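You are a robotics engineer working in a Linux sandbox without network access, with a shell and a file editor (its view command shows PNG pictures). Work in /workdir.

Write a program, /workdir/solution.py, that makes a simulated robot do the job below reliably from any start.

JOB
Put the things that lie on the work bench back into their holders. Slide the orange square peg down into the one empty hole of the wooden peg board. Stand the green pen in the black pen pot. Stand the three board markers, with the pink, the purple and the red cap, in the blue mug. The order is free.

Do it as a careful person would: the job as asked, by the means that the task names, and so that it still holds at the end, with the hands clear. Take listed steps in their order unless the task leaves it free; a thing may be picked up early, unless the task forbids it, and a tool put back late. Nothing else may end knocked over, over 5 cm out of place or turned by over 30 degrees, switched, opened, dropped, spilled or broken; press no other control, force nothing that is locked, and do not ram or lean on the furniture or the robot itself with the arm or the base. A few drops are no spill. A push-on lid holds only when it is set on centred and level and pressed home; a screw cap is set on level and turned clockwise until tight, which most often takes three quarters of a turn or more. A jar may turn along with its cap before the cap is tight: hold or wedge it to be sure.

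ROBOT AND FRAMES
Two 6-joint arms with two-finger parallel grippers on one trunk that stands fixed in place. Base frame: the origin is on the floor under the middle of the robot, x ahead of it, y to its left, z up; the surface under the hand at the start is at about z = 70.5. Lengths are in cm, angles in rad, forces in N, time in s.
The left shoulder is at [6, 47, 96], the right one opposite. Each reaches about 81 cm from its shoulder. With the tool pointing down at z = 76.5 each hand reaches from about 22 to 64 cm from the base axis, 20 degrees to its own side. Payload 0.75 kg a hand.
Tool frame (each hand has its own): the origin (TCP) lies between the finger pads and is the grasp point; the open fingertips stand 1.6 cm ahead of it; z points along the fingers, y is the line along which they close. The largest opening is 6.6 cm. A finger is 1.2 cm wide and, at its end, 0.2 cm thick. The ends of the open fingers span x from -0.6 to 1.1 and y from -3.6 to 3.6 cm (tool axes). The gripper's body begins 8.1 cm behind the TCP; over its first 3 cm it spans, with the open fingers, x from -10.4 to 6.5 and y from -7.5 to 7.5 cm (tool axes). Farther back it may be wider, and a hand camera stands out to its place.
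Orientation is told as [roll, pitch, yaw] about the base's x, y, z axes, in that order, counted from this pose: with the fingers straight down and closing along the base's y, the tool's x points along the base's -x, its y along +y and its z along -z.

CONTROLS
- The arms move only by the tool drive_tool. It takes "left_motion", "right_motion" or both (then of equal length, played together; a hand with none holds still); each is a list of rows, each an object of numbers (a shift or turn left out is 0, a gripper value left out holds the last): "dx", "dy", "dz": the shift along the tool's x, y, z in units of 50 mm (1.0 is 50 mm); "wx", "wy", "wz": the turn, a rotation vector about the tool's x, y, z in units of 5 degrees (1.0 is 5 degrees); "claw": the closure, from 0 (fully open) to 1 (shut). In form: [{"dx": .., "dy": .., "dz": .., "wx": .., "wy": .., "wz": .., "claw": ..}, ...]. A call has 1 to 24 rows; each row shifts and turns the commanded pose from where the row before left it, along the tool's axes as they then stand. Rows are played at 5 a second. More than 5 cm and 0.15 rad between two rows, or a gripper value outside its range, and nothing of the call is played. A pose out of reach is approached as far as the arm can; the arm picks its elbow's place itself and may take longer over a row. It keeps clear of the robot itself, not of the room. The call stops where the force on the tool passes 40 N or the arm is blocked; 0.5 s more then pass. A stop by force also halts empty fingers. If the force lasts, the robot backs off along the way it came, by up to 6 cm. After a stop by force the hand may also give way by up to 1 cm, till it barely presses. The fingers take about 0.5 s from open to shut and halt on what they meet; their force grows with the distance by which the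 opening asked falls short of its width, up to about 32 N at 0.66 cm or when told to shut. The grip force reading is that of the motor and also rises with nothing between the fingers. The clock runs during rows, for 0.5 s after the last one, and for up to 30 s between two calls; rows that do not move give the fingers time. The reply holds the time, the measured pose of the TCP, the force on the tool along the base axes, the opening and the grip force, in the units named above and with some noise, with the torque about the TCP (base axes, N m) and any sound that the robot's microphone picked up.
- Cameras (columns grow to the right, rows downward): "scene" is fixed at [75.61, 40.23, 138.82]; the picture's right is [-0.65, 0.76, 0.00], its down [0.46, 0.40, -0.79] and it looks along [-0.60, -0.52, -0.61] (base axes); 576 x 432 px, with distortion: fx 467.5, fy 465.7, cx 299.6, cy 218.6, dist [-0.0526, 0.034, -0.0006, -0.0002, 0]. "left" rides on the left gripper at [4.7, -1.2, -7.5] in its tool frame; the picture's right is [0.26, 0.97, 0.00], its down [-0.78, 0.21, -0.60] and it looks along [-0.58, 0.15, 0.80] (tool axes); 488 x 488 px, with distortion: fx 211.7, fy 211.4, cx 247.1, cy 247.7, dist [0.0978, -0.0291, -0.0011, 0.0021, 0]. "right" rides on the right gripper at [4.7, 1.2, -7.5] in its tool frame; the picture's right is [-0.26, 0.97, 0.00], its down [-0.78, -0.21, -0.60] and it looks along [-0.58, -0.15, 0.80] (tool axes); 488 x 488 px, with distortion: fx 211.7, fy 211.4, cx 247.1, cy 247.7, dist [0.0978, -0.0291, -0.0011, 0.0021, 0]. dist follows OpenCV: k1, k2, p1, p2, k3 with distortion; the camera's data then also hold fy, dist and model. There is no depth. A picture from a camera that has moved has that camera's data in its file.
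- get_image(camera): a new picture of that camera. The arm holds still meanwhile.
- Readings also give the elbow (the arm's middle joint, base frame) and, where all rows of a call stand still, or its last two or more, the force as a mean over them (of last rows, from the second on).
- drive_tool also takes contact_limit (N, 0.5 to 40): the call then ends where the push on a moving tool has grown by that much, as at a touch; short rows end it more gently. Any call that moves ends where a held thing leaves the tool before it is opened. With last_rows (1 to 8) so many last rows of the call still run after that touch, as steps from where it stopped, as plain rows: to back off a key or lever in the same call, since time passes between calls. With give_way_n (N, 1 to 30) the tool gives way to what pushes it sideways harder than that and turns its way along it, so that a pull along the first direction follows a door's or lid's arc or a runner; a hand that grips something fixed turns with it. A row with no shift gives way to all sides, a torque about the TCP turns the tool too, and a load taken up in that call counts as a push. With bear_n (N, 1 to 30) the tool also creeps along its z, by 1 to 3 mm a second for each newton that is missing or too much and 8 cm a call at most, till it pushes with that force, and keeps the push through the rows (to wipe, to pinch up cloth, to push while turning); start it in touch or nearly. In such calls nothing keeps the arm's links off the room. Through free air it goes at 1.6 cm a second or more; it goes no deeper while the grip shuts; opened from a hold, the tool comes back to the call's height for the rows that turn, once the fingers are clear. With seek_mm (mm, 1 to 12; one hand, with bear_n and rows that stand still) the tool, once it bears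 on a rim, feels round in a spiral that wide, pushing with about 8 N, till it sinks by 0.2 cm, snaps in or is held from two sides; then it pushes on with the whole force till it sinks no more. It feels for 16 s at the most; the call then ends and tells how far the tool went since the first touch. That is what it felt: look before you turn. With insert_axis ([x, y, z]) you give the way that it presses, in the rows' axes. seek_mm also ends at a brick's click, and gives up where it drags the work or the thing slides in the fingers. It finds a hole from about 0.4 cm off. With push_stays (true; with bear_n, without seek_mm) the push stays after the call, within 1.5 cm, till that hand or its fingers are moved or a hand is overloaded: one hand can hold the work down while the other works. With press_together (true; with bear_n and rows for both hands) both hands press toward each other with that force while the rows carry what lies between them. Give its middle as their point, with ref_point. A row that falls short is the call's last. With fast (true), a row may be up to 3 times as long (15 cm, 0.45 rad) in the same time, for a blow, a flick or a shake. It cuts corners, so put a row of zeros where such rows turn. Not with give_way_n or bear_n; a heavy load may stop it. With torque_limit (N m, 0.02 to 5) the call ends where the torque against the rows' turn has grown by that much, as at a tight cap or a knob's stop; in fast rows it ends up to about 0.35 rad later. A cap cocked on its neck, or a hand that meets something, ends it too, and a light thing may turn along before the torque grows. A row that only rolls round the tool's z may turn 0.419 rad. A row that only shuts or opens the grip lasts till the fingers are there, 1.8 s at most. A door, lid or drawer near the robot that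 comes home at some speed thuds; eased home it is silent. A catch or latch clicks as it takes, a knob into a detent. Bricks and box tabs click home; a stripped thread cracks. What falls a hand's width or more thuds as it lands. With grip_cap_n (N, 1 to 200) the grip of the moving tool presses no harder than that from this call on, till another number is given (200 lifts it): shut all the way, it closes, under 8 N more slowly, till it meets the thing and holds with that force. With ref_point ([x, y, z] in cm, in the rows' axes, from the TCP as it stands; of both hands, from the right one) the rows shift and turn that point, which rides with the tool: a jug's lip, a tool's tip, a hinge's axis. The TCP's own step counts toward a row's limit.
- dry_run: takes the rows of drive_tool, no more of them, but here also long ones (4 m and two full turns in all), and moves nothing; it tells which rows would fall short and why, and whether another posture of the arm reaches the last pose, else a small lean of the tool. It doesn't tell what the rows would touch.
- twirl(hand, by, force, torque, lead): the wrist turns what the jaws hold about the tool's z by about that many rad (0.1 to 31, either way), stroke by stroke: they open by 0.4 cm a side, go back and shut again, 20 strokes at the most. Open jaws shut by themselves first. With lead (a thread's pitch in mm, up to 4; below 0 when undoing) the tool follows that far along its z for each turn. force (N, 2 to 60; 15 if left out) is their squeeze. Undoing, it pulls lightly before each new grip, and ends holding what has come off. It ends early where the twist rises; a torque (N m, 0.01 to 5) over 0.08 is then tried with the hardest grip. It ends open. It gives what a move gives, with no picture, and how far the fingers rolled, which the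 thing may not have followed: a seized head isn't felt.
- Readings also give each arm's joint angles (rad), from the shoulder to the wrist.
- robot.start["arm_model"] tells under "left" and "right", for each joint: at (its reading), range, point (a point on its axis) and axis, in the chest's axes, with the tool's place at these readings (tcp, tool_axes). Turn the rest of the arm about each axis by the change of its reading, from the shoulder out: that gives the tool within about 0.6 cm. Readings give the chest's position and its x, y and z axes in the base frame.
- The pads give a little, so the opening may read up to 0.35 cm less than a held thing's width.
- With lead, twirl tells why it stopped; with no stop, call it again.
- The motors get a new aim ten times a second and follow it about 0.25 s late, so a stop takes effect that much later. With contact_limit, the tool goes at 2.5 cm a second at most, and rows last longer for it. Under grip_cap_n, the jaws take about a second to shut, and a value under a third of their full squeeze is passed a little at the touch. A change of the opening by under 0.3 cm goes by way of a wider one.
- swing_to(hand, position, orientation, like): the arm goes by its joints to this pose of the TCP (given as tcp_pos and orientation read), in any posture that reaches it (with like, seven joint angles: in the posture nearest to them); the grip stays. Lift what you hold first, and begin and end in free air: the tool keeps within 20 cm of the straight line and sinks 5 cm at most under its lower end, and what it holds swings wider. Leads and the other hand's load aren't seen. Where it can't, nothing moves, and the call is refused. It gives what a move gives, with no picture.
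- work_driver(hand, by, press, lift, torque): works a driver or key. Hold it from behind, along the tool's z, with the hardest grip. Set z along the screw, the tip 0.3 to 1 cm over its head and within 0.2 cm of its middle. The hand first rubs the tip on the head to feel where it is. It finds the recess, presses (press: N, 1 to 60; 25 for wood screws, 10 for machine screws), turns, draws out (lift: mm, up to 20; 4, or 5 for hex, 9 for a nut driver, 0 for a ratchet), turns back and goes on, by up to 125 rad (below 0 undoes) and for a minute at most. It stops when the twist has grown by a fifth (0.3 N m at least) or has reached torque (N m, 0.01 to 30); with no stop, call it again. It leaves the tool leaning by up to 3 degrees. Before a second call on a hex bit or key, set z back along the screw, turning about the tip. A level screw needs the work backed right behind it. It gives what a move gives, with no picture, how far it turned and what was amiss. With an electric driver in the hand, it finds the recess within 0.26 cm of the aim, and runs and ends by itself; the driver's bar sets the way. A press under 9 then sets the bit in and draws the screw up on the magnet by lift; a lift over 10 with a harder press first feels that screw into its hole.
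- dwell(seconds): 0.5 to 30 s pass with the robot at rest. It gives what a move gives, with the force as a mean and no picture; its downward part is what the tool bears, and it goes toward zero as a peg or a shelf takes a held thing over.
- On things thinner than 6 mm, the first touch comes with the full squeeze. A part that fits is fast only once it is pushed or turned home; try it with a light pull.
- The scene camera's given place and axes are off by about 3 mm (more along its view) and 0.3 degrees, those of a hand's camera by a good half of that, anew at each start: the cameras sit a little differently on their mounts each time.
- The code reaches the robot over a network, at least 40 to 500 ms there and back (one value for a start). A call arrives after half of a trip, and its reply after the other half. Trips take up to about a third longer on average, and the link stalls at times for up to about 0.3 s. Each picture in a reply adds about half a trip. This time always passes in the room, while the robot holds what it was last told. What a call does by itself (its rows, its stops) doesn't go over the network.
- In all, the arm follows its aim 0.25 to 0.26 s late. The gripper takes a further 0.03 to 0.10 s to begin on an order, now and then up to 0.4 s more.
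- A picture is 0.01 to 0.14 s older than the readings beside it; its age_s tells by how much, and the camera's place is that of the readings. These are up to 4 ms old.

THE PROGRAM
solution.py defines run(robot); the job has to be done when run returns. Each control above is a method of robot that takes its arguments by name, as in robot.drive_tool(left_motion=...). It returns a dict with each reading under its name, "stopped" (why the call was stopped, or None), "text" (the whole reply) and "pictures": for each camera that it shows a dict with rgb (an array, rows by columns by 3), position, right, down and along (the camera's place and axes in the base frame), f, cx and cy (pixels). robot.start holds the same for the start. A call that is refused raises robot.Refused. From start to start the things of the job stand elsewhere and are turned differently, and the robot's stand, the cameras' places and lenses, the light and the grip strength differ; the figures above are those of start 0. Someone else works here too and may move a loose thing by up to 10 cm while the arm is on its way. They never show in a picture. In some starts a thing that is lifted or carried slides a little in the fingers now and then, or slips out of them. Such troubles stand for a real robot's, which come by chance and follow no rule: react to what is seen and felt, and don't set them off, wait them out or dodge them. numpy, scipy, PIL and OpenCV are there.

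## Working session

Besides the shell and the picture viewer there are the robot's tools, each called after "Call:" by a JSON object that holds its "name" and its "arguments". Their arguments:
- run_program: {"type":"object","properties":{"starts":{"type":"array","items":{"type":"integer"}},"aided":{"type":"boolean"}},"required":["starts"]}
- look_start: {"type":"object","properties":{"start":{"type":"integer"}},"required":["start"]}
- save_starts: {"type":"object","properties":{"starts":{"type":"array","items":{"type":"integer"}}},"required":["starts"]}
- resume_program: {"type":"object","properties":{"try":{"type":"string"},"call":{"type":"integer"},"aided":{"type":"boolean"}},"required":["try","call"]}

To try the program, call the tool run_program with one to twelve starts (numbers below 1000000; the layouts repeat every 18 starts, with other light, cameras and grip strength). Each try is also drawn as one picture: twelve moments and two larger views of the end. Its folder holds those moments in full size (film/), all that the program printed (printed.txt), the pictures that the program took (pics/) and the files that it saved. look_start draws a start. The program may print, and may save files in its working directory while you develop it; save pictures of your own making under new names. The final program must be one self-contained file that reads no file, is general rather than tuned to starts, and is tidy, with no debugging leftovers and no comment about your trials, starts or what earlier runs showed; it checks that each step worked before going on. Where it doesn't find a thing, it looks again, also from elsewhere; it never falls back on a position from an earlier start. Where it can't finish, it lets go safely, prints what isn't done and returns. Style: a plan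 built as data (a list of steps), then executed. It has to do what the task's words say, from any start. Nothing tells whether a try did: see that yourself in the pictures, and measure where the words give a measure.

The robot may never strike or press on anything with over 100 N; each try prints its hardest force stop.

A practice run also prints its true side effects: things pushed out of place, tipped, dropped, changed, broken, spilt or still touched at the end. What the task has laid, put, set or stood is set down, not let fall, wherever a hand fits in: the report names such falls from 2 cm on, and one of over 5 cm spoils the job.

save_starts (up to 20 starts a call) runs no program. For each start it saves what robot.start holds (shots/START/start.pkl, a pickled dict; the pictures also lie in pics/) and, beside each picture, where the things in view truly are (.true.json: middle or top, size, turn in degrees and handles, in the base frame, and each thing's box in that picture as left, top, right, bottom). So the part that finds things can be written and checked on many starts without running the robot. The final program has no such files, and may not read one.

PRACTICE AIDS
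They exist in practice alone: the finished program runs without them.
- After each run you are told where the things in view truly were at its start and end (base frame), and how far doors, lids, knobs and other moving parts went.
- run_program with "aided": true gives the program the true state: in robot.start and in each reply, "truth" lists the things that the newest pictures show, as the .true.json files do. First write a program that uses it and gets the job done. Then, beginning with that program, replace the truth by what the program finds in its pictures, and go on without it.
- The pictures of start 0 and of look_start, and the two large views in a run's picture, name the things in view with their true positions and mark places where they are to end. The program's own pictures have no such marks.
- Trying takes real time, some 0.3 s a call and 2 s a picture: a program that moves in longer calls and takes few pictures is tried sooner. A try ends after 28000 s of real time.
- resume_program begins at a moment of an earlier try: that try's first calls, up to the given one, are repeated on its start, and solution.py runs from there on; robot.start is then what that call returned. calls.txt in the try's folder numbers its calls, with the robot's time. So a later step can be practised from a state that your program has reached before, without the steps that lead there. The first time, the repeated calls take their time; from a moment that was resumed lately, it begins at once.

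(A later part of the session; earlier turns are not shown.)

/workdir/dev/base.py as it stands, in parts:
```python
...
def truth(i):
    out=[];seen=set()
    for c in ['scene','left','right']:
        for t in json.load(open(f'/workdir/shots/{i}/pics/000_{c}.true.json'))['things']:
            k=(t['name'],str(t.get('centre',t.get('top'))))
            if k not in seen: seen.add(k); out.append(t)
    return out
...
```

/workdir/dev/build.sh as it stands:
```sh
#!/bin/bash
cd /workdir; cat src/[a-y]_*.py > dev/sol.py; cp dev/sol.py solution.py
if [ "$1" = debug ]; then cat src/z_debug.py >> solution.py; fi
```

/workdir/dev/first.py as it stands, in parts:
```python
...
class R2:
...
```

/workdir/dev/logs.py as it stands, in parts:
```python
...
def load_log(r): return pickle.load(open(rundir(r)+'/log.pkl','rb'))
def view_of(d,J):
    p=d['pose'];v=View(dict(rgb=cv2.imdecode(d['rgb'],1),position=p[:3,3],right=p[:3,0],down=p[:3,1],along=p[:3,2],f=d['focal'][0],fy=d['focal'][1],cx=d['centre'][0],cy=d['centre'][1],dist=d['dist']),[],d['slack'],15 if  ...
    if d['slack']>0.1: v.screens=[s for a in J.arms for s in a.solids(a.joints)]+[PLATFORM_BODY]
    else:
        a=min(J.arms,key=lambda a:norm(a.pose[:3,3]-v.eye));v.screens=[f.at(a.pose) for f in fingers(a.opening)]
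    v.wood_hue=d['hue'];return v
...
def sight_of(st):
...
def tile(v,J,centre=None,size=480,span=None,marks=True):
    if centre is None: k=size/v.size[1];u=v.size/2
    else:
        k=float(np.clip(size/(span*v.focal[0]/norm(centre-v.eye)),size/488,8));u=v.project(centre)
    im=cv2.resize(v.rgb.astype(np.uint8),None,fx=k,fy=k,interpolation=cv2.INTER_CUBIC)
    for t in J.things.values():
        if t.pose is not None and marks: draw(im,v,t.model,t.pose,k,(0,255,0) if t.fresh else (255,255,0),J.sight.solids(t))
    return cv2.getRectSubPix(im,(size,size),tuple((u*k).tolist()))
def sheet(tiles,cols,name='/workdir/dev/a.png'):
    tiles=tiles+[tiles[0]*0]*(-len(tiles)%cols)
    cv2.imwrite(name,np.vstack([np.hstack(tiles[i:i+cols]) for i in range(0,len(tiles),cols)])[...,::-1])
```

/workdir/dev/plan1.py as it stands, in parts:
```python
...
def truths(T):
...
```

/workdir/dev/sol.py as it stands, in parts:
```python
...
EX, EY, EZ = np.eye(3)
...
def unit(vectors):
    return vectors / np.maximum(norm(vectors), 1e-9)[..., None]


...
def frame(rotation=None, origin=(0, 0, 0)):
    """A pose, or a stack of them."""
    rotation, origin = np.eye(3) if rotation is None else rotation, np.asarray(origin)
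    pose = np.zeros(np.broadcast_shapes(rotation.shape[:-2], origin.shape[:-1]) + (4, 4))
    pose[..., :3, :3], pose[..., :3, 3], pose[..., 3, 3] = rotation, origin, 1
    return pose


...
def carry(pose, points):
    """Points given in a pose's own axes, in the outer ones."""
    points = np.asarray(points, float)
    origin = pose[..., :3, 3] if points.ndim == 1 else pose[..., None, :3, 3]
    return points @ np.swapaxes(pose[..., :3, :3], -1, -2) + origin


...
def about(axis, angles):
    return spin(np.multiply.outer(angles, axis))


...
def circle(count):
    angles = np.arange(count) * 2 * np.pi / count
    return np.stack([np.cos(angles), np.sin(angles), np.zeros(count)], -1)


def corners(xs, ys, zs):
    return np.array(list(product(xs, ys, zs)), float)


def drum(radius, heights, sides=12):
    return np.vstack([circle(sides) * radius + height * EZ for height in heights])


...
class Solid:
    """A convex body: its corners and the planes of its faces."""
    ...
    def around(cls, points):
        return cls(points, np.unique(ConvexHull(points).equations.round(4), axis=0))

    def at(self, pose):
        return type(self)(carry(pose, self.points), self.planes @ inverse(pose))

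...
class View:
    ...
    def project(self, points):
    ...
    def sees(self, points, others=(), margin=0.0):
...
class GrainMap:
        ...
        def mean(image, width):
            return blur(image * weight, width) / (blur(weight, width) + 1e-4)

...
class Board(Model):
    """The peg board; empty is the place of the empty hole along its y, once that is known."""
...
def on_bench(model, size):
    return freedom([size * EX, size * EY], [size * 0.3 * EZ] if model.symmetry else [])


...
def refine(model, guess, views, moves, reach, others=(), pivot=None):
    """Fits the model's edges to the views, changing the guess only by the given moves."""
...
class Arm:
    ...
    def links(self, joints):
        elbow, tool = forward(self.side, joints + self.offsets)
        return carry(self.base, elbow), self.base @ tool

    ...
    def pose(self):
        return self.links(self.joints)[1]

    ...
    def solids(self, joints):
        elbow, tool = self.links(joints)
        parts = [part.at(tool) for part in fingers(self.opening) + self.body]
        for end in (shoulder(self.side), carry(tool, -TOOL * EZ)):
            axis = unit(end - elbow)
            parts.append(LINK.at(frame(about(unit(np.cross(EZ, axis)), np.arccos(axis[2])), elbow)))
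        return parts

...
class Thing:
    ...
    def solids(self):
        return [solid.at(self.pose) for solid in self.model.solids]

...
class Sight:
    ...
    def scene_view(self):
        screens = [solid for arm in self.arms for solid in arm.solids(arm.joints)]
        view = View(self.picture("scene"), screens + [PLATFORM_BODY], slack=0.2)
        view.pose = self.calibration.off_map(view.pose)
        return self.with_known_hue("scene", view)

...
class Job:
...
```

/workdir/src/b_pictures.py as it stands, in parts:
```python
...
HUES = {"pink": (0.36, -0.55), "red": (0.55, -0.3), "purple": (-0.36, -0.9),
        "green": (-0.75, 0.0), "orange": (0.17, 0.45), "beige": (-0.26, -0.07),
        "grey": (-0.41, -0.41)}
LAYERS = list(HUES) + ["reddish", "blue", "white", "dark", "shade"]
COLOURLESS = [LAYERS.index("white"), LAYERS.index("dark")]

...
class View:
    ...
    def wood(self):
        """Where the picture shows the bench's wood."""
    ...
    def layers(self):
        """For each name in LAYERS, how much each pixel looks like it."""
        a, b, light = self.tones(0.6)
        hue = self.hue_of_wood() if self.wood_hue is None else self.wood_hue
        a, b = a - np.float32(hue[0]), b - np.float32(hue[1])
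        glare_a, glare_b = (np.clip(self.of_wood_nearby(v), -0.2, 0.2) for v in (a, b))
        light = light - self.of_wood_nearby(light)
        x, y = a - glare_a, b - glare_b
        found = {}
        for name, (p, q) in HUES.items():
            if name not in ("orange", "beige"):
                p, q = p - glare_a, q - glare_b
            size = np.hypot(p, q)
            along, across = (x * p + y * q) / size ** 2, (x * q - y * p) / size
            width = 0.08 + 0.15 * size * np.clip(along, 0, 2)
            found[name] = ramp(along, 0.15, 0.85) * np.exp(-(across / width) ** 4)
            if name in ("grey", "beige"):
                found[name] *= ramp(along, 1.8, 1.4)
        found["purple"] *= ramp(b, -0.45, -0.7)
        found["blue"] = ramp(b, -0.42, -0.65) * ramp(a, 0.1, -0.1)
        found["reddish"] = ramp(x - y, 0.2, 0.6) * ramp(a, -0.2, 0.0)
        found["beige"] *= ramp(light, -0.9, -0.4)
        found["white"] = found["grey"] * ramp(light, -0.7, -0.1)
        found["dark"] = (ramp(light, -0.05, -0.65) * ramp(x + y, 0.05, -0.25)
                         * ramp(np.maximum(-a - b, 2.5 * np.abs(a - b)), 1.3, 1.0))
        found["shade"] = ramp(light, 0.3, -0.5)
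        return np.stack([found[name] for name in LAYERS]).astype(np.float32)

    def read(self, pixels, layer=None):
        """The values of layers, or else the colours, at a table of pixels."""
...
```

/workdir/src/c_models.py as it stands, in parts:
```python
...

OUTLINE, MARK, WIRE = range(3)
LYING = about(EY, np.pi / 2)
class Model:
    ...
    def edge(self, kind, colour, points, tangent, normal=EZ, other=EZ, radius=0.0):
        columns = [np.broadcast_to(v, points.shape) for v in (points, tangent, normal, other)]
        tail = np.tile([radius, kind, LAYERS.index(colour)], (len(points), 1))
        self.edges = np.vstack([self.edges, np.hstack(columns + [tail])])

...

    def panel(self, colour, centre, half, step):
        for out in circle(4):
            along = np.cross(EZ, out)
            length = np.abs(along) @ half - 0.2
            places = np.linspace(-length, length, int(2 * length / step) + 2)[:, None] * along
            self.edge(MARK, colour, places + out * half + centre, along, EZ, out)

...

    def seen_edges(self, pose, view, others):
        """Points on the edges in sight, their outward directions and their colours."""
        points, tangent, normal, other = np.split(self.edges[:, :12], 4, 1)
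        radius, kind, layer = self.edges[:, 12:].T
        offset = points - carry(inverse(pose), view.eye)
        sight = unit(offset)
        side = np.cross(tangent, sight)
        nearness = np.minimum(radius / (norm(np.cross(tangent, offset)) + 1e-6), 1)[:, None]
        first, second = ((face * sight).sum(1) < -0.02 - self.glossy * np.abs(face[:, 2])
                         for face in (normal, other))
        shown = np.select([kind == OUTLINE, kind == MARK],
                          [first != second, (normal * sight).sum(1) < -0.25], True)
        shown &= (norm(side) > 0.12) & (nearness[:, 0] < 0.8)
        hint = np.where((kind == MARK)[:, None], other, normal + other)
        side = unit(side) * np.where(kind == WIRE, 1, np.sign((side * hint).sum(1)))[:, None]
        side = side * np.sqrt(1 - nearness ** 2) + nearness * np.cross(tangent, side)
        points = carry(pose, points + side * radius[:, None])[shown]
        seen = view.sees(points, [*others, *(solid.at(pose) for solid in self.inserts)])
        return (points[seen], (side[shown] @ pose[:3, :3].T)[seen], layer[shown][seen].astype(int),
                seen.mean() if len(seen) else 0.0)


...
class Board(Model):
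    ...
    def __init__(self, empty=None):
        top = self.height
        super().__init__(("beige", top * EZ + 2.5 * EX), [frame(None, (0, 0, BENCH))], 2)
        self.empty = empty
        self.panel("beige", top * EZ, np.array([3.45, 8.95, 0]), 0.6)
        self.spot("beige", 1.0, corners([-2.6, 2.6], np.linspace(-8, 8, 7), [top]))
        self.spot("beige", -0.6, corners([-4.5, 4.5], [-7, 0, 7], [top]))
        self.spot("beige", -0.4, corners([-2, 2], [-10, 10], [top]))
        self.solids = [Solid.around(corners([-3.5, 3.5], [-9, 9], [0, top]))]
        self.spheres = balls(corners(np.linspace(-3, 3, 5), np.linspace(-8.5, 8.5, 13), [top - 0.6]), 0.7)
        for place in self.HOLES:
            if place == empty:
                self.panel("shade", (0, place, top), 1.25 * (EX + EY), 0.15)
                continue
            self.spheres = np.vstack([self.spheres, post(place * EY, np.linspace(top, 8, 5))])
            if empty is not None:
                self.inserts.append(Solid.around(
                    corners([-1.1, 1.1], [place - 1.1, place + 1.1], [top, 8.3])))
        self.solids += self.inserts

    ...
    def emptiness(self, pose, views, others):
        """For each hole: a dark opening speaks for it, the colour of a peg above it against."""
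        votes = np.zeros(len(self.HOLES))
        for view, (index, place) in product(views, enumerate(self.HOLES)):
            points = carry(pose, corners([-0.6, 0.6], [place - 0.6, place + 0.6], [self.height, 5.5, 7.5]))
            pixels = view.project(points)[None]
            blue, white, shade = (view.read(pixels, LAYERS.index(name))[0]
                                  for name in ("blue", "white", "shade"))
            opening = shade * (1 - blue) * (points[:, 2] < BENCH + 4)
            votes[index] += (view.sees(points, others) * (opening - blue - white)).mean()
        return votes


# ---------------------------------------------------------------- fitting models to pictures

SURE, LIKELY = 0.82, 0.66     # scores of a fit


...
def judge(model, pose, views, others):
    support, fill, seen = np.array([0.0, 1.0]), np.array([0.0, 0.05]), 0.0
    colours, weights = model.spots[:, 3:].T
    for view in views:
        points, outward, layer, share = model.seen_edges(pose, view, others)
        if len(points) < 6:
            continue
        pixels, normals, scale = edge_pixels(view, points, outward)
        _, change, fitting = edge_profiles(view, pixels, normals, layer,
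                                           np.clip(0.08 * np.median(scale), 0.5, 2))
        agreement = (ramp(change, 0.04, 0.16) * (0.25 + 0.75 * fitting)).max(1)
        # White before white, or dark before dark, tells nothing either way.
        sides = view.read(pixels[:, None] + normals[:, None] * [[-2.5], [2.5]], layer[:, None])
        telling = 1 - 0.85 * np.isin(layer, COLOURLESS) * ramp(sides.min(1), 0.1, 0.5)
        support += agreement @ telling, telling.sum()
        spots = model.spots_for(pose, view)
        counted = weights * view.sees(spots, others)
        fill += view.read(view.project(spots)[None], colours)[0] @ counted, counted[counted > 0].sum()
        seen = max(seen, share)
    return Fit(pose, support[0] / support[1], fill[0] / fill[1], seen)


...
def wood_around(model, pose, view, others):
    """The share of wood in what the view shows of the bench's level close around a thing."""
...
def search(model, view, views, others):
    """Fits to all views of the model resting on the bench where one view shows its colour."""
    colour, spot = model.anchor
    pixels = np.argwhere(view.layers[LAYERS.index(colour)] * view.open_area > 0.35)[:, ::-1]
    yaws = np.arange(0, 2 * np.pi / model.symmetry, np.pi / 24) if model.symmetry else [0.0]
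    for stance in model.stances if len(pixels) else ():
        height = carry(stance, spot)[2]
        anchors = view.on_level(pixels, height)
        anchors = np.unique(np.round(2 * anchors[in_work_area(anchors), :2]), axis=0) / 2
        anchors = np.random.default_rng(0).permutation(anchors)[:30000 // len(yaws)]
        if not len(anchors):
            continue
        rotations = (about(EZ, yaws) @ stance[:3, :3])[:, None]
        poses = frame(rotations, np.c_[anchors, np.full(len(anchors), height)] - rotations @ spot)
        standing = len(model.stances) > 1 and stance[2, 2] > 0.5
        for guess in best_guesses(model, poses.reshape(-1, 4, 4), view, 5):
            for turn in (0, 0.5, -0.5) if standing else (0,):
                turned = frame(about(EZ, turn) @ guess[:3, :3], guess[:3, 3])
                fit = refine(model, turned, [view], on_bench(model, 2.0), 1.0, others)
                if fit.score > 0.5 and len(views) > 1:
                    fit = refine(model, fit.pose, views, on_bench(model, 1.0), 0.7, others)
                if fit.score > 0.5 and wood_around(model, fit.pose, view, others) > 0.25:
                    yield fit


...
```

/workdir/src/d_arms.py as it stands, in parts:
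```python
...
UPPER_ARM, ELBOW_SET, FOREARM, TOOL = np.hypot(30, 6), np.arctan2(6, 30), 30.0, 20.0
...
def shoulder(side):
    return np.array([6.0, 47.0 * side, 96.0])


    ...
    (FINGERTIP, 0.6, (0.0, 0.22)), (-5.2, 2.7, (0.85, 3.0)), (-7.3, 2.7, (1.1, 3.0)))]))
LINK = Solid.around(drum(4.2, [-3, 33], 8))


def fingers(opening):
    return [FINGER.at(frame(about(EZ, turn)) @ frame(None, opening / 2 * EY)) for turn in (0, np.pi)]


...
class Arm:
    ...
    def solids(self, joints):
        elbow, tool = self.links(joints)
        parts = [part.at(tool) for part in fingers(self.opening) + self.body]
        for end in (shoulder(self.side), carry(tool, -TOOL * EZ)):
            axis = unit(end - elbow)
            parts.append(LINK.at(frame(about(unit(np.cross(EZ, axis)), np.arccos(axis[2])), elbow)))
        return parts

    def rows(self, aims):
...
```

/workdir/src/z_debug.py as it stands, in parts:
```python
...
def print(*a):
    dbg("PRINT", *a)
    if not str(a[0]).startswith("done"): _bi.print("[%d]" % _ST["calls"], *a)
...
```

View /workdir/dev/a.png

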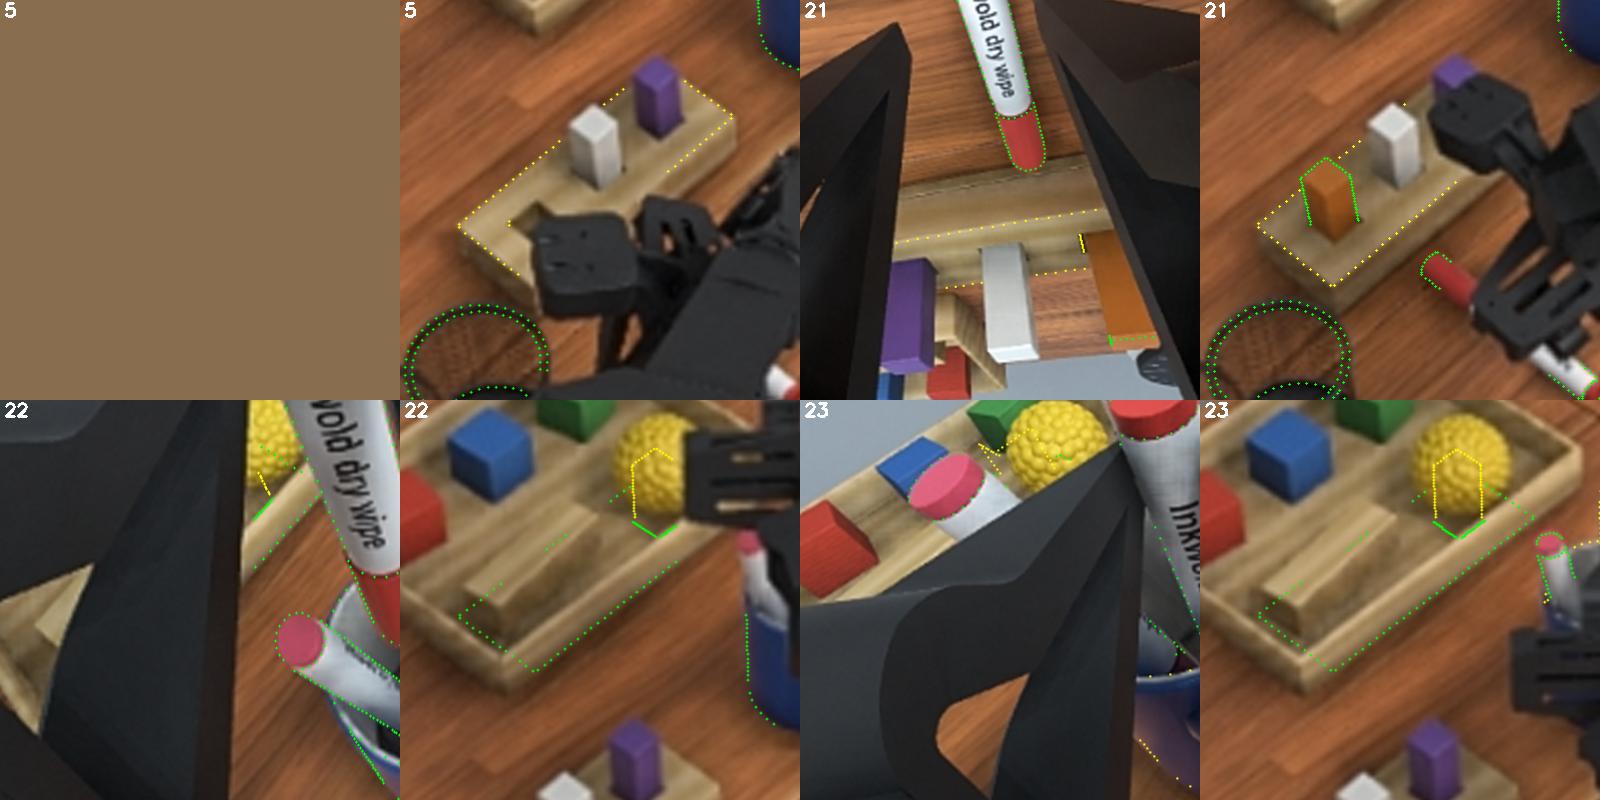

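```bash
cd /workdir && cat dev/first.py dev/second.py; python - <<'E'
p='src/b_pictures.py';s=open(p).read()
s=s.replace('''LAYERS = list(HUES) + ["reddish", "blue", "white", "dark", "shade"]
COLOURLESS = [LAYERS.index("white"), LAYERS.index("dark")]''','''LAYERS = list(HUES) + ["reddish", "blue", "white", "dark", "shade", "crease"]
# Edges of these kinds may well have the same colour on both sides.
FAINT = [LAYERS.index(name) for name in ("white", "dark", "crease")]''')
s=s.replace('''        found["white"] =''','''        found["crease"] = found["beige"]
        found["white"] =''')
open(p,'w').write(s)
p='src/c_models.py';s=open(p).read()
s=s.replace("COLOURLESS","FAINT")
s=s.replace("OUTLINE, MARK, WIRE = range(3)","OUTLINE, CREASE, MARK, WIRE = range(4)")
s=s.replace('''    def panel(self, colour, centre, half, step):''','''    def panel(self, kind, colour, centre, half, step):''')
s=s.replace('''self.edge(MARK, colour, places + out * half + centre, along, EZ, out)''','''self.edge(kind, colour, places + out * half + centre, along, EZ, out)''')
s=s.replace('''        shown = np.select([kind == OUTLINE, kind == MARK],
                          [first != second, (normal * sight).sum(1) < -0.25], True)''','''        shown = np.select([kind == OUTLINE, kind == CREASE, kind == MARK],
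                          [first != second, first & second, (normal * sight).sum(1) < -0.25], True)''')
s=s.replace('''np.where((kind == MARK)[:, None], other, normal + other)''','''np.where(np.isin(kind, (CREASE, MARK))[:, None], other, normal + other)''')
s=s.replace('''        self.panel("beige", top * EZ, np.array([3.45, 8.95, 0]), 0.6)
''','''        self.panel(OUTLINE, "beige", top * EZ, np.array([3.45, 8.95, 0]), 0.6)
        self.panel(CREASE, "crease", top * EZ, np.array([3.45, 8.95, 0]), 0.6)
''')
s=s.replace('''self.panel("shade", (0''','''self.panel(MARK, "shade", (0''')
s=s.replace('''    def seen_edges(self''','''    def looks_right(self, pose, views, others):
        return True

    def seen_edges(self''')
s=s.replace('''        return votes

''','''        return votes

    def looks_right(self, pose, views, others):
        """Pegs in two of its holes tell it from other things of the same wood."""
        return np.median(self.emptiness(pose, views, others)) < -0.15

''')
s=s.replace('''                if fit.score > 0.5 and wood_around(model, fit.pose, view, others) > 0.25:
''','''                if (fit.score > 0.5 and wood_around(model, fit.pose, view, others) > 0.25
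                        and model.looks_right(fit.pose, views, others)):
''')
s=s.replace("        # White before white, or dark before dark, tells nothing either way.\n","        # A faint edge with its colour on both sides tells nothing either way.\n")
open(p,'w').write(s)
E
dev/build.sh debug
```

```text
from logs import *
import sol,time
from base import truth
from plan1 import truths
from multiprocessing import Pool
NM={'board':'peg board','mug':'blue mug','pot':'pen pot','peg':'orange peg','pen':'green pen','pink':'pink marker','purple':'purple marker','red':'red marker'}
class R2:
    Refused=KeyError
    def __init__(s,i): s.start=load(i)
    def get_image(s,camera): return s.start
def one(i):
    J=Job(R2(i));v=J.sight.scene_view();J.sight.update([v]);T=truths(truth(i));out=[];sc={}
    for k,p in T.items():
        t=J.things[NM[k]];oth=J.sight.solids(t)
        f=refine(t.model,p,[v],on_bench(t.model,0.7),0.7,oth);w=wood_around(t.model,f.pose,v,oth)
        if f.seen>0.7: sc[k]=(f.score,w)
        e=np.nan if t.pose is None else norm((t.pose-p)[:2,3])
        if not e<1.3 or (k=='board' and (t.model.empty is None or carry(t.pose,[0,t.model.empty,0])[1]<p[1,3]+4)): out.append('%s e%.1f s%.2f seen%.1f w%.2f'%(k,e,f.score,f.seen,w))
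    pk=''.join('o' if abs(j[0])<0.6 else 'i' for j in J.parking.values())
    return i,pk,out,sc
if __name__=='__main__':
    res=Pool(2).map(one,list(range(100,159))+[25])
    for i,pk,out,sc in res:
        if out or pk!='ii': print(i,pk,'; '.join(out))
    for k in NM:
        a=np.array([sc[k] for *_,sc in res if k in sc]);print(k,len(a),'score',np.percentile(a[:,0],[0,5,20,50]),'wood',np.percentile(a[:,1],[0,5,50]))
from first import *
def two(i):
    J=Job(R2(i));v=J.sight.scene_view();J.sight.update([v]);T=truths(truth(i));o={}
    for k,p in T.items():
        t=J.things[NM[k]];m=models()[k] if k!='board' else Board();oth=J.sight.solids(t)
        fs=[f for f in search(m,v,[v],oth) if f.seen>0.45]
        far=lambda f: min(norm((f.pose-q)[:2,3]) for kk,q in T.items() if kk==k or {k,kk}=={'pink','red'})>4
        o[k]=(max([f.score for f in fs if not far(f)],default=0),max([(f.score,*f.pose[:2,3]) for f in fs if far(f)],default=(0,0,0)))
    return i,o
from plan1 import models
if __name__=='__main__':
    res=Pool(2).map(two,list(range(100,159))+[25])
    for k in NM:
        print(k,'low true:',' '.join('%d:%.2f'%(i,s) for s,i in sorted((o[k][0],i) for i,o in res if k in o)[:6]),'| high false:',' '.join('%d:%.2f@%d,%d'%(i,*s) for s,i in sorted((o[k][1],i) for i,o in res if k in o)[:-5:-1]))
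```

```bash
cd /workdir/dev && time python first.py 2>&1 | tail -30 && time python second.py 2>&1 | head -3
```

```text
100 ii peg enan s0.65 seen1.0 w0.90
105 ii board enan s0.81 seen1.0 w0.40
106 ii red enan s0.89 seen0.8 w0.42
110 ii pen e1.7 s0.97 seen1.0 w0.81; pink e1.4 s0.88 seen1.0 w0.96; purple e1.4 s0.86 seen0.8 w0.61; red e1.4 s0.93 seen1.0 w0.87
113 ii pink e15.9 s0.00 seen0.0 w0.96; red e15.2 s0.00 seen0.0 w0.96
114 ii peg e1.9 s0.83 seen1.0 w0.97
115 ii pink e15.7 s0.00 seen0.2 w0.81; red e15.4 s0.00 seen0.1 w0.92
121 ii board enan s0.76 seen1.0 w0.55
131 ii pen e1.5 s1.00 seen1.0 w0.97
134 ii pink e15.3 s0.00 seen0.1 w0.74; red e15.7 s0.00 seen0.2 w0.83
135 ii board e1.4 s0.99 seen0.9 w0.95; peg e1.6 s0.97 seen1.0 w0.79; pen e2.4 s1.01 seen1.0 w0.71; pot e1.9 s0.90 seen1.0 w0.99; purple e1.4 s0.89 seen0.8 w0.50
139 ii pot enan s0.88 seen0.9 w0.98
140 ii peg e1.4 s0.86 seen1.0 w0.92
143 ii red enan s0.89 seen0.6 w0.62
149 ii pink e15.5 s0.53 seen0.4 w0.91; red e15.5 s0.00 seen0.1 w0.91
153 io pen enan s0.82 seen0.3 w0.50; mug enan s0.94 seen0.4 w0.60
155 ii red enan s0.84 seen0.9 w0.67
25 oi board enan s0.62 seen0.6 w0.75
board 59 score [0.76 0.87 0.91 0.97] wood [0.4  0.55 0.95]
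mug 59 score [0.76 0.83 0.88 0.93] wood [0.5  0.56 0.77]
pot 59 score [0.76 0.83 0.87 0.92] wood [0.5  0.62 0.97]
peg 60 score [0.65 0.81 0.84 0.91] wood [0.79 0.81 0.97]
pen 59 score [0.74 0.84 0.89 0.95] wood [0.56 0.6  0.88]
pink 56 score [0.78 0.85 0.88 0.91] wood [0.41 0.45 0.77]
purple 58 score [0.72 0.77 0.82 0.85] wood [0.33 0.35 0.65]
red 55 score [0.84 0.85 0.88 0.91] wood [0.33 0.49 0.82]
board low true: 25:0.00 105:0.00 121:0.00 139:0.75 153:0.75 140:0.81 | high false: 108:0.65@52,-8 155:0.63@51,-14 119:0.61@51,-13 116:0.61@51,-8
mug low true: 153:0.00 112:0.76 128:0.81 134:0.81 151:0.83 131:0.84 | high false: 157:0.66@55,11 111:0.65@50,8 154:0.64@53,1 134:0.61@55,8
pot low true: 139:0.00 112:0.75 136:0.83 123:0.83 155:0.83 133:0.85 | high false: 121:0.65@44,-29 101:0.63@38,-38 125:0.62@48,-24 155:0.61@39,-39
real	2m19.830s
user	4m23.340s
sys	0m4.496s

real	4m18.317s
user	7m53.377s
sys	0m5.283s
```

```bash
cd /workdir/dev && cat > q2.py <<'E'
from first import *
def f(i):
    J=Job(R2(i));v=J.sight.scene_view();T=truths(truth(i));m=Board()
    ft=refine(m,T['board'],[v],on_bench(m,0.7),0.7,[])
    P=carry(ft.pose,corners([0],m.HOLES,[6]))
    return i,m.emptiness(ft.pose,[v],[]),v.sees(P),ft.score,ft.support,ft.fill,ft.seen,tile(v,J,T['board'][:3,3],400,30,False)
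if __name__=='__main__':
    R=Pool(2).map(f,list(range(100,159))+[25]);R.sort(key=lambda r:-np.median(r[1]))
    for r in R[:10]: print(r[0],r[1],r[2],np.array(r[3:7]))
    sheet([r[-1] for r in R[:8]],4)
E
python q2.py
```

```text
105 [-0.13 -0.17  0.33] [ True  True  True] [0.81 0.87 0.48 1.  ]
121 [-0.14 -0.21  0.32] [ True  True  True] [0.76 0.83 0.41 1.  ]
139 [-0.27 -0.19  0.32] [ True  True  True] [0.75 0.81 0.45 1.  ]
140 [-0.25 -0.23  0.33] [ True  True  True] [0.81 0.87 0.48 1.  ]
138 [-0.24 -0.26  0.33] [ True  True  True] [0.85 0.9  0.54 1.  ]
106 [-0.65 -0.32  0.32] [ True  True  True] [0.96 0.91 0.85 1.  ]
146 [-0.36 -0.39  0.32] [ True  True  True] [0.88 0.89 0.66 1.  ]
104 [-0.72 -0.36  0.31] [ True  True  True] [0.95 0.94 0.78 1.  ]
145 [-0.43 -0.36  0.32] [ True  True  True] [0.86 0.9  0.58 1.  ]
114 [-0.36 -0.39  0.33] [ True  True  True] [0.85 0.94 0.48 1.  ]
```

View /workdir/dev/a.png

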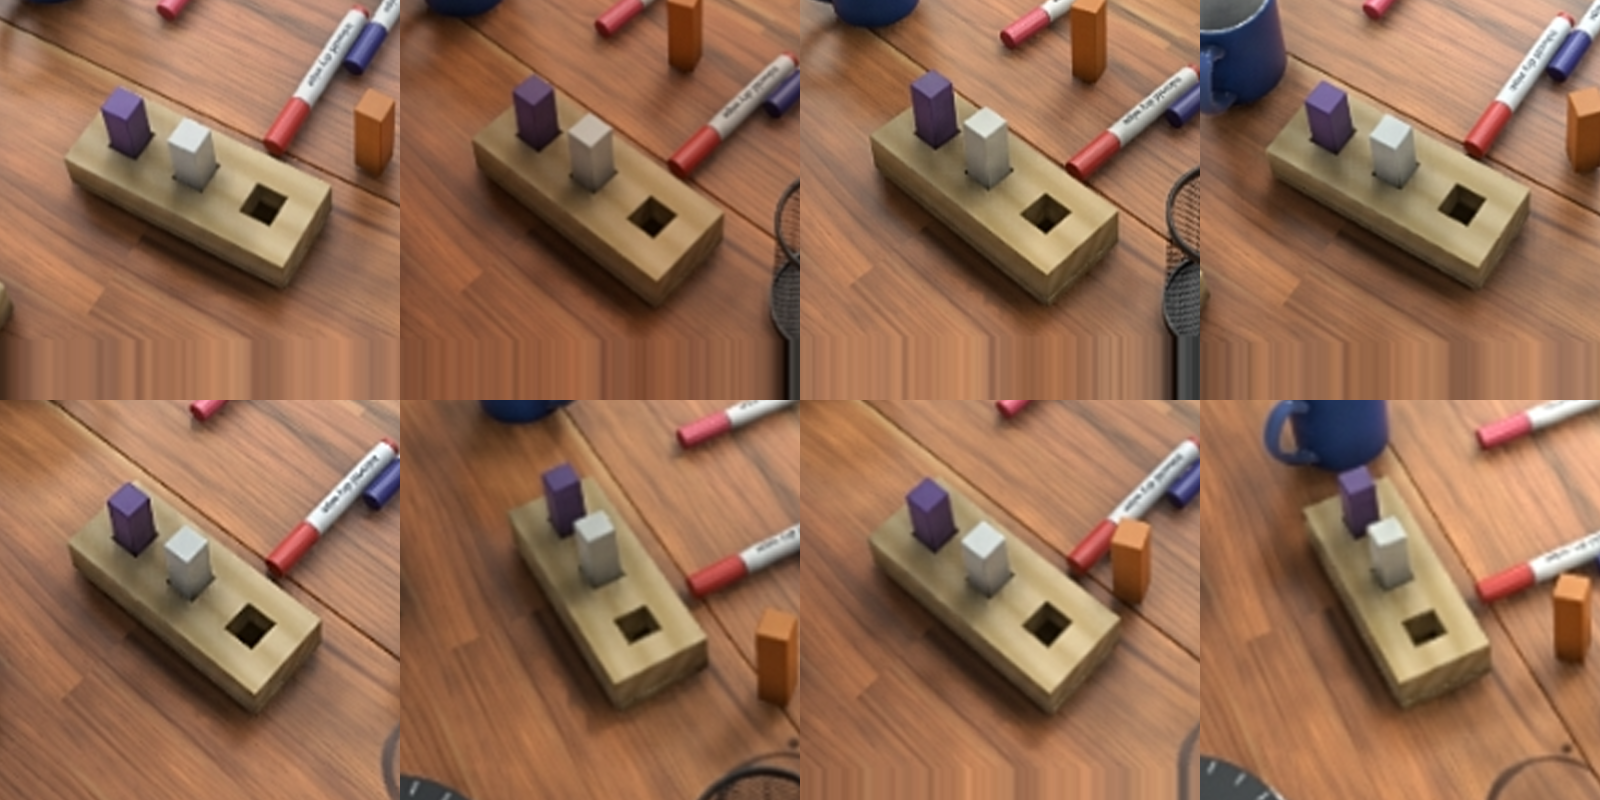

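```bash
cd /workdir/dev && cat > q2.py <<'E'
from first import *
def f(i):
    J=Job(R2(i));v=J.sight.scene_view();T=truths(truth(i));m=Board()
    ft=refine(m,T['board'],[v],on_bench(m,0.7),0.7,[]);o=[]
    top=v.read(v.project(carry(ft.pose,m.spots[:14,:3]))[None])[0];lg=lambda c:np.stack([np.log((c[:,0]+6)/(c[:,1]+6)),np.log((c[:,1]+6)/(c[:,2]+6))],-1)
    ref=np.median(lg(top),0)
    for h in m.HOLES:
        px=v.project(carry(ft.pose,corners([-.6,.6],[h-.6,h+.6],[5.5,7.5])))[None]
        o.append(np.r_[[v.read(px,LAYERS.index(n)).mean() for n in('blue','purple','white','grey')],np.median(lg(v.read(px)[0]),0)-ref])
    return i,np.array(o),np.r_[ref,v.wood_hue]
if __name__=='__main__':
    R=Pool(2).map(f,list(range(100,159))+[25])
    for r in R:
        if r[0] in(105,121,139,140,138,25,153,135,110,100): print(r[0],*r[1],r[2])
    A=np.array([r[1] for r in R]);print(np.percentile(A,[0,5,50,95,100],axis=0).transpose(1,0,2))
E
python q2.py
```

```text
100 [ 0.79  0.37  0.    0.    0.07 -0.64] [ 0.    0.    0.74  0.74 -0.13 -0.25] [0.   0.   0.   0.   0.09 0.23] [0.12 0.27 0.32 0.28]
105 [ 0.52  0.16  0.    0.    0.12 -0.62] [ 0.    0.    0.52  0.52 -0.11 -0.22] [0.   0.   0.   0.   0.01 0.02] [0.11 0.24 0.28 0.21]
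110 [ 0.75  0.24  0.    0.    0.16 -0.71] [ 0.    0.    0.86  0.86 -0.1  -0.23] [ 0.    0.    0.09  0.09 -0.01  0.01] [0.19 0.34 0.42 0.38]
121 [ 0.54  0.15  0.    0.    0.15 -0.63] [ 0.    0.    0.58  0.59 -0.12 -0.22] [0.   0.   0.02 0.02 0.01 0.06] [0.22 0.33 0.39 0.34]
135 [ 0.88  0.23  0.    0.    0.17 -0.83] [ 0.    0.    0.98  0.98 -0.12 -0.28] [0.   0.   0.12 0.12 0.09 0.05] [0.16 0.34 0.42 0.42]
138 [ 0.67  0.24  0.    0.    0.12 -0.63] [ 0.    0.    0.62  0.62 -0.12 -0.23] [0.   0.   0.01 0.01 0.   0.02] [0.11 0.26 0.3  0.26]
139 [ 0.54  0.09  0.    0.    0.15 -0.63] [ 0.    0.    0.47  0.47 -0.07 -0.15] [0.   0.   0.03 0.03 0.02 0.06] [0.12 0.28 0.3  0.28]
140 [ 0.61  0.18  0.    0.    0.12 -0.63] [ 0.    0.    0.57  0.57 -0.12 -0.22] [0.   0.   0.   0.   0.01 0.02] [0.1  0.25 0.27 0.24]
153 [ 0.98  0.16  0.    0.    0.2  -0.9 ] [ 0.01  0.    1.    1.   -0.11 -0.29] [0.   0.   0.09 0.09 0.16 0.1 ] [0.15 0.36 0.45 0.49]
25 [ 0.98  0.38  0.    0.    0.12 -0.86] [ 0.    0.    1.    1.   -0.15 -0.33] [ 0.05  0.    0.27  0.71 -0.1  -0.23] [0.17 0.35 0.44 0.43]
[[[ 0.52  0.09  0.    0.    0.06 -0.9 ]
  [ 0.61  0.15  0.    0.    0.08 -0.85]
  [ 0.84  0.29  0.    0.    0.13 -0.73]
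  [ 0.97  0.4   0.    0.    0.19 -0.63]
  [ 0.98  0.45  0.01  0.01  0.2  -0.62]]

 [[ 0.    0.    0.47  0.47 -0.18 -0.33]
  [ 0.    0.    0.58  0.59 -0.15 -0.3 ]
  [ 0.    0.    0.83  0.83 -0.12 -0.26]
  [ 0.    0.    1.    1.   -0.07 -0.17]
  [ 0.02  0.    1.    1.   -0.06 -0.15]]

 [[ 0.    0.    0.    0.   -0.1  -0.23]
  [ 0.    0.    0.    0.   -0.01 -0.01]
  [ 0.    0.    0.03  0.03  0.    0.02]
  [ 0.    0.    0.16  0.23  0.09  0.17]
  [ 0.05  0.    0.28  0.71  0.16  0.23]]]
```

```bash
cd /workdir && sed -i 's/np.median(self.emptiness(pose, views, others)) < -0.15/np.median(self.emptiness(pose, views, others)) < -0.05/' src/c_models.py && dev/build.sh debug && cd dev && (python replay.py 016_start25 | cut -d'|' -f1 | tr '\n' ';' > a.txt & python replay.py 017_start153 | cut -d'|' -f1 | tr '\n' ';' > b.txt; wait; cat a.txt; echo; cat b.txt)
```

```text
 0 1 4.9s boar 0.76 enan ; 1 2 1.6s boar 0.96 e0.2 ; 2 2 1.5s boar 0.94 e0.2 ; 3 1 1.5s boar? 0.65* e0.2 ; 4 1 0.7s boar 0.94 enan ; 5 2 2.4s boar 0.85 e0.3 ; 6 2 1.6s boar 0.95 e0.2 ; 7 2 1.8s boar 0.96 e0.2 ; 8 2 1.4s boar 0.97 e0.1 ; 9 1 1.0s boar 0.83 e0.2 ;10 2 1.6s boar 0.89 e0.2 ;11 2 1.7s boar 0.85 e0.2 ;12 2 1.6s boar 0.92 e0.2 ;13 2 1.5s boar 0.93 e0.2 ;14 1 0.7s boar 0.85 e0.1 ;15 2 1.3s boar 0.88 e0.1 ;16 2 1.6s boar 0.83 e0.2 ;17 2 1.3s boar 0.82 e0.2 ;18 2 1.6s boar 0.82 e0.2 ;19 2 3.6s boar 0.82 e0.2 ;20 1 1.9s boar 0.83 e0.1 ;21 2 1.3s boar 0.89 e0.2 ;22 2 6.0s boar 0.74* e0.6 ;23 2 3.7s boar 0.84 e0.3 ;24 2 3.0s boar 0.87 e0.2 ;25 1 5.2s boar 0.84 e0.2 ;26 2 1.3s boar 0.83 e0.2 ;27 2 2.5s boar? 0.79* e0.2 ;28 2 4.2s boar 0.84 e0.2 ;29 2 3.7s boar? 0.80* e0.2 ;30 1 0.5s boar 0.84 enan ;31 1 0.5s boar 0.84 enan ;32 2 3.1s boar 0.91 enan ;
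 0 1 3.6s boar? 0.59* enan ; 1 2 4.6s boar 0.92 e0.3 ; 2 2 9.0s boar? 0.98* e0.3 ; 3 1 4.0s boar? 0.12 e0.3 ; 4 1 3.7s boar? 0.11 enan ; 5 2 4.5s boar 0.98 e0.4 ; 6 2 7.2s boar 0.93 e0.4 ; 7 2 8.1s boar? 0.61* e0.4 ; 8 1 4.0s boar? 0.00* e0.4 ; 9 1 3.3s boar? 0.19 enan ;10 2 5.9s boar 0.98 e0.4 ;11 2 4.8s boar 0.88 e0.4 ;12 2 3.6s boar 0.88 e0.5 ;13 2 6.3s boar? 0.68* e0.5 ;14 1 3.4s boar? 0.00* e0.5 ;15 1 2.6s boar? 0.22 enan ;16 2 3.5s boar 0.83 e0.4 ;17 2 3.2s boar? 0.65* e0.4 ;18 2 3.6s boar? 0.69* e0.4 ;19 2 2.1s boar? 0.00* e0.4 ;20 2 5.1s boar? 0.00* e0.4 ;21 2 2.8s boar? 0.00* e0.4 ;22 1 1.9s boar? 0.00* e0.4 ;23 1 1.5s boar? 0.49 enan ;24 2 2.4s boar 0.85 e0.2 ;25 2 3.2s boar 0.86 e0.4 ;26 2 4.3s boar? 0.65* e0.4 ;27 2 4.7s boar? 0.00* e0.4 ;28 2 4.5s boar? 0.69* e0.4 ;29 1 1.9s boar? 0.68* e0.4 ;30 1 1.2s boar? 0.48 enan ;31 2 3.0s boar 0.86 e0.2 ;32 2 1.7s boar 0.86 e0.4 ;33 2 4.1s boar 0.87 e0.3 ;34 2 3.9s boar 0.88 e0.4 ;35 2 4.9s boar 0.88 e0.4 ;36 2 7.7s boar 0.79* e0.4 ;37 2 5.6s boar 0.90 e0.4 ;38 1 3.0s boar 0.88 e0.4 ;39 1 1.4s boar? 0.42* enan ;40 2 3.2s boar? 0.41* enan ;41 2 2.7s boar? 0.50* e0.4 ;42 2 4.6s boar? 0.56* e0.4 ;43 2 3.1s boar? 0.21 e0.4 ;44 2 3.6s boar? 0.53* e0.4 ;45 1 0.7s boar? 0.21 enan ;
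```

```bash
cd /workdir/dev && python replay.py 017_start153 board 26 2 7 13 3 > /dev/null
```

```text
(no output)
```

View /workdir/dev/a.png

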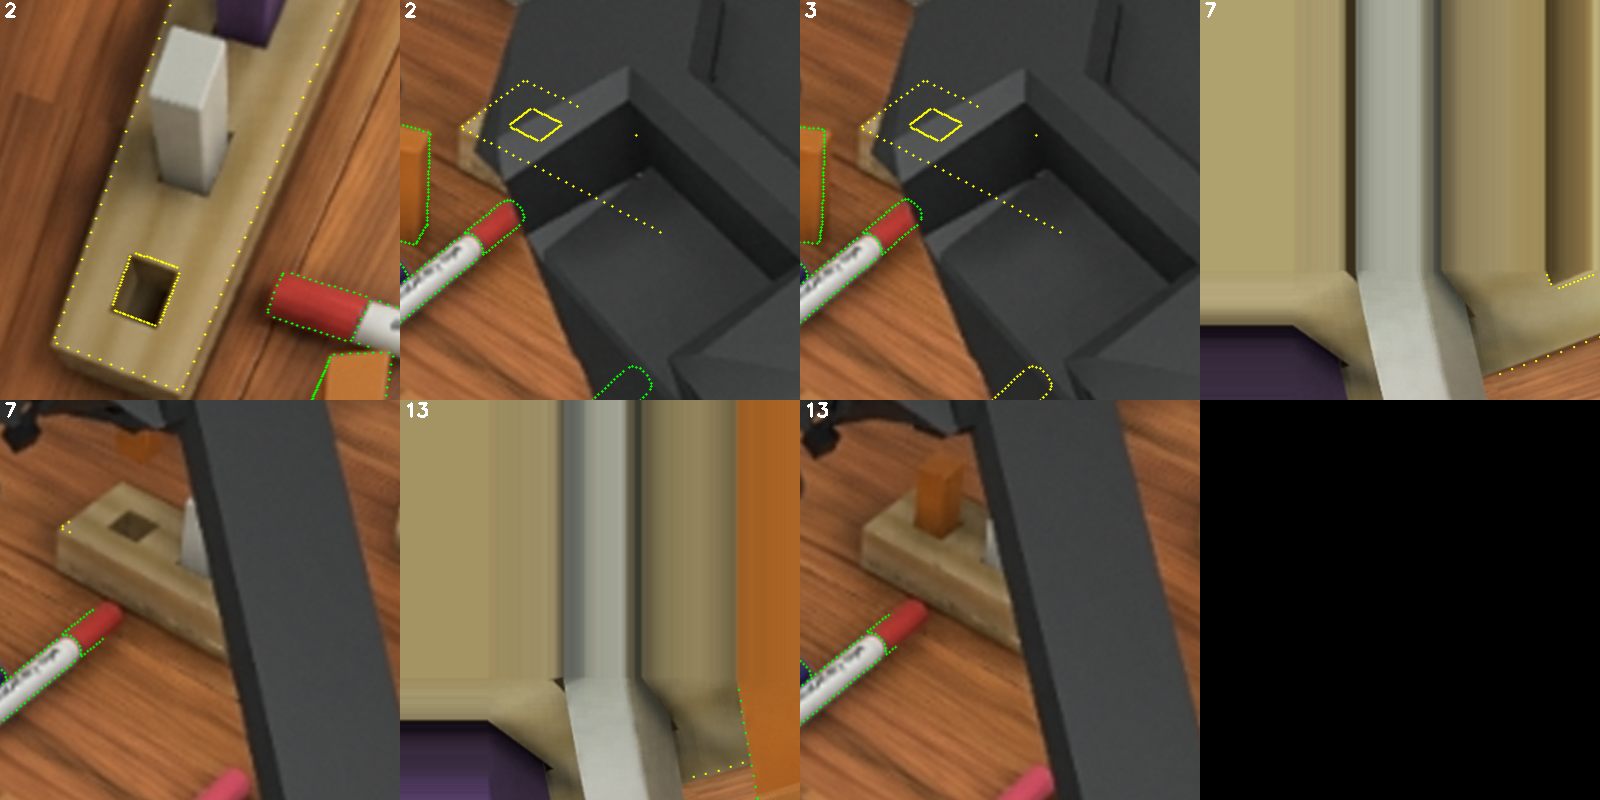

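```bash
cd /workdir/dev && cat > q3.py <<'E'
from logs import *
tiles=[]
for r,k in (('017_start153',2),('017_start153',7),('017_start153',33),('017_start153',0),('016_start25',3),('016_start25',5)):
    e=load_log(r)[k];J=sight_of(e['after']);v=view_of(e['views'][-1],J);im=np.clip(v.rgb*1.6,0,255).astype(np.uint8)
    print(r,k,v.eye,[a.links(a.joints)[0] for a in J.arms])
    for a in J.arms:
        for s in a.solids(a.joints):
            P=s.points[(s.points-v.eye)@v.pose[:3,2]>1]
            if len(P)>2: cv2.polylines(im,[cv2.convexHull(v.project(P).astype(np.int32))],True,(0,255,0),1)
        cv2.circle(im,tuple(v.project(a.links(a.joints)[0]).astype(int).tolist()),4,(255,0,0),-1)
    tiles.append(im)
sheet(tiles,3)
E
python q3.py
```

```text
017_start153 2 [-20.48 -51.81 141.12] [array([ 16.6 ,  36.46, 122.79]), array([  1.46, -44.92, 126.37])]
017_start153 7 [-20.41 -51.75 141.04] [array([  3.59,  54.  , 126.31]), array([ 20.21, -24.61, 111.74])]
017_start153 33 [-20.42 -51.76 141.05] [array([  3.62,  54.05, 126.25]), array([  8.17, -47.42, 126.76])]
017_start153 0 [-20.68 -51.98 141.35] [array([  3.65,  53.13, 125.88]), array([  3.21, -45.85, 126.44])]
016_start25 3 [-15.3   51.01 188.38] [array([ 16.4 ,  36.88, 123.1 ]), array([  3.47, -53.69, 125.71])]
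016_start25 5 [-15.13  50.86 188.04] [array([ 17.09,  25.26, 113.96]), array([  3.48, -53.61, 125.6 ])]
```

View /workdir/dev/a.png

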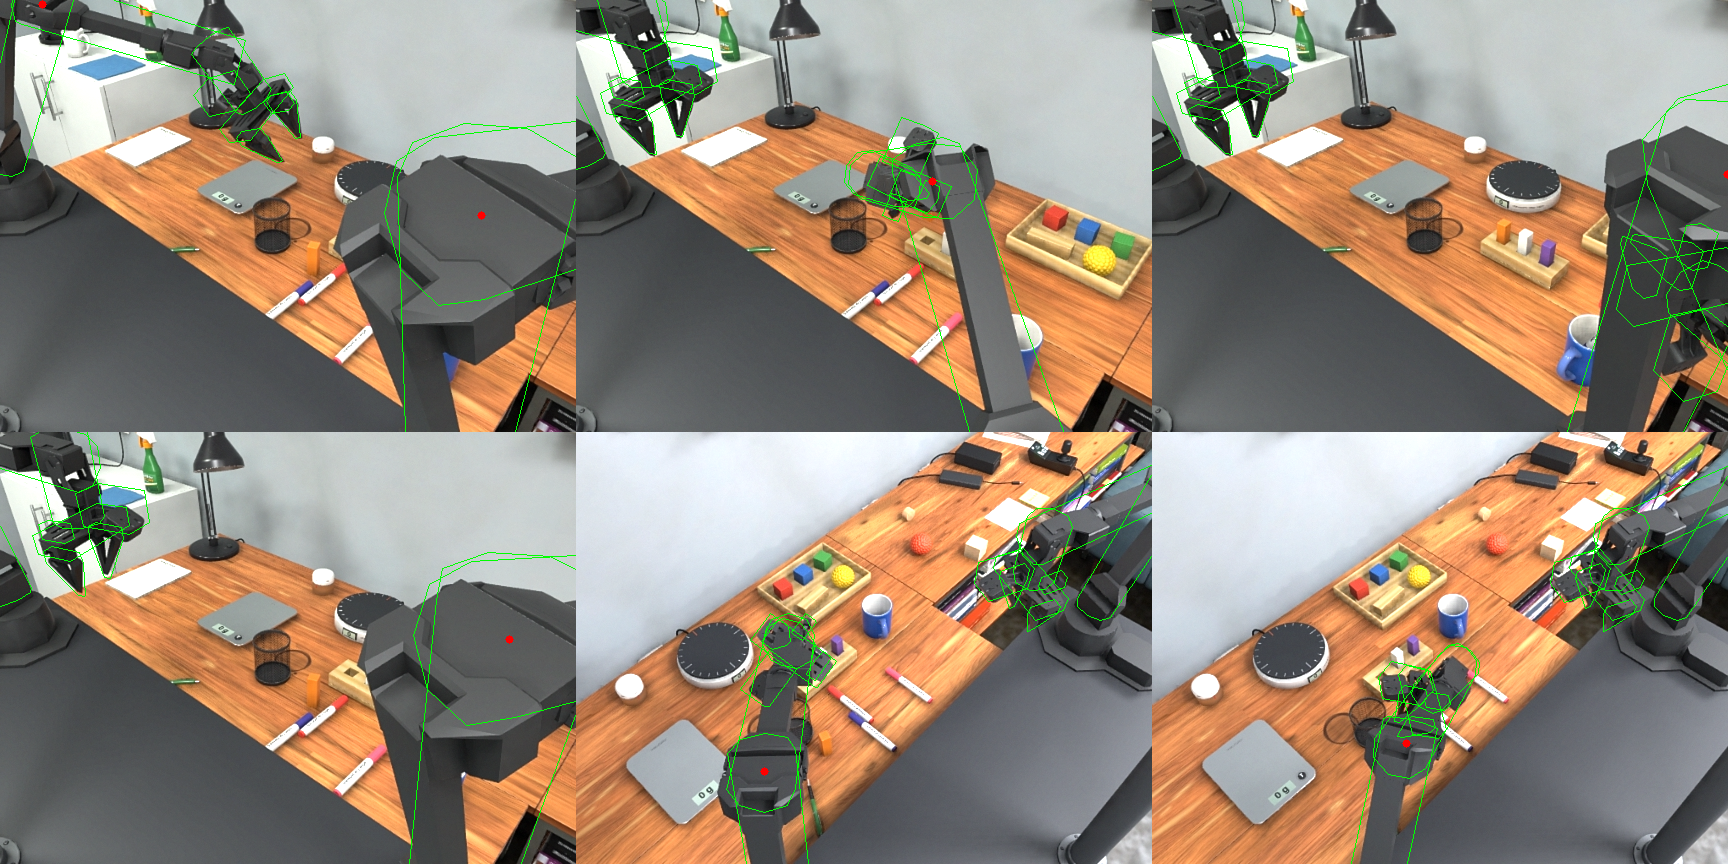

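```bash
cd /workdir && python - <<'E'
p='src/d_arms.py';s=open(p).read()
s=s.replace('''LINK = Solid.around(drum(4.2, [-3, 33], 8))
''','''UPPER_PARTS = [Solid.around(corners([-2.2, 2.2], [-2.2, 2.2], [0, 30])),
               Solid.around(corners([-2.2, 8.5], [-4.8, 4.8], [26, 32.5]))]
FOREARM_PART = Solid.around(drum(4.2, [-2, 33], 8))
''')
s=s.replace('''        parts = [part.at(tool) for part in fingers(self.opening) + self.body]
        for end in (shoulder(self.side), carry(tool, -TOOL * EZ)):
            axis = unit(end - elbow)
            parts.append(LINK.at(frame(about(unit(np.cross(EZ, axis)), np.arccos(axis[2])), elbow)))
        return parts
''','''        swing, lean, bend = (joints + self.offsets)[:3]
        upper = self.base @ frame(about(EZ, -self.side * swing) @ about(EY, lean), shoulder(self.side))
        return [*(part.at(tool) for part in fingers(self.opening) + self.body),
                *(part.at(upper) for part in UPPER_PARTS),
                FOREARM_PART.at(frame(upper[:3, :3] @ about(EY, bend), elbow))]
''')
open(p,'w').write(s)
E
dev/build.sh debug; cd dev; python q3.py >/dev/null
```

```text
(no output)
```

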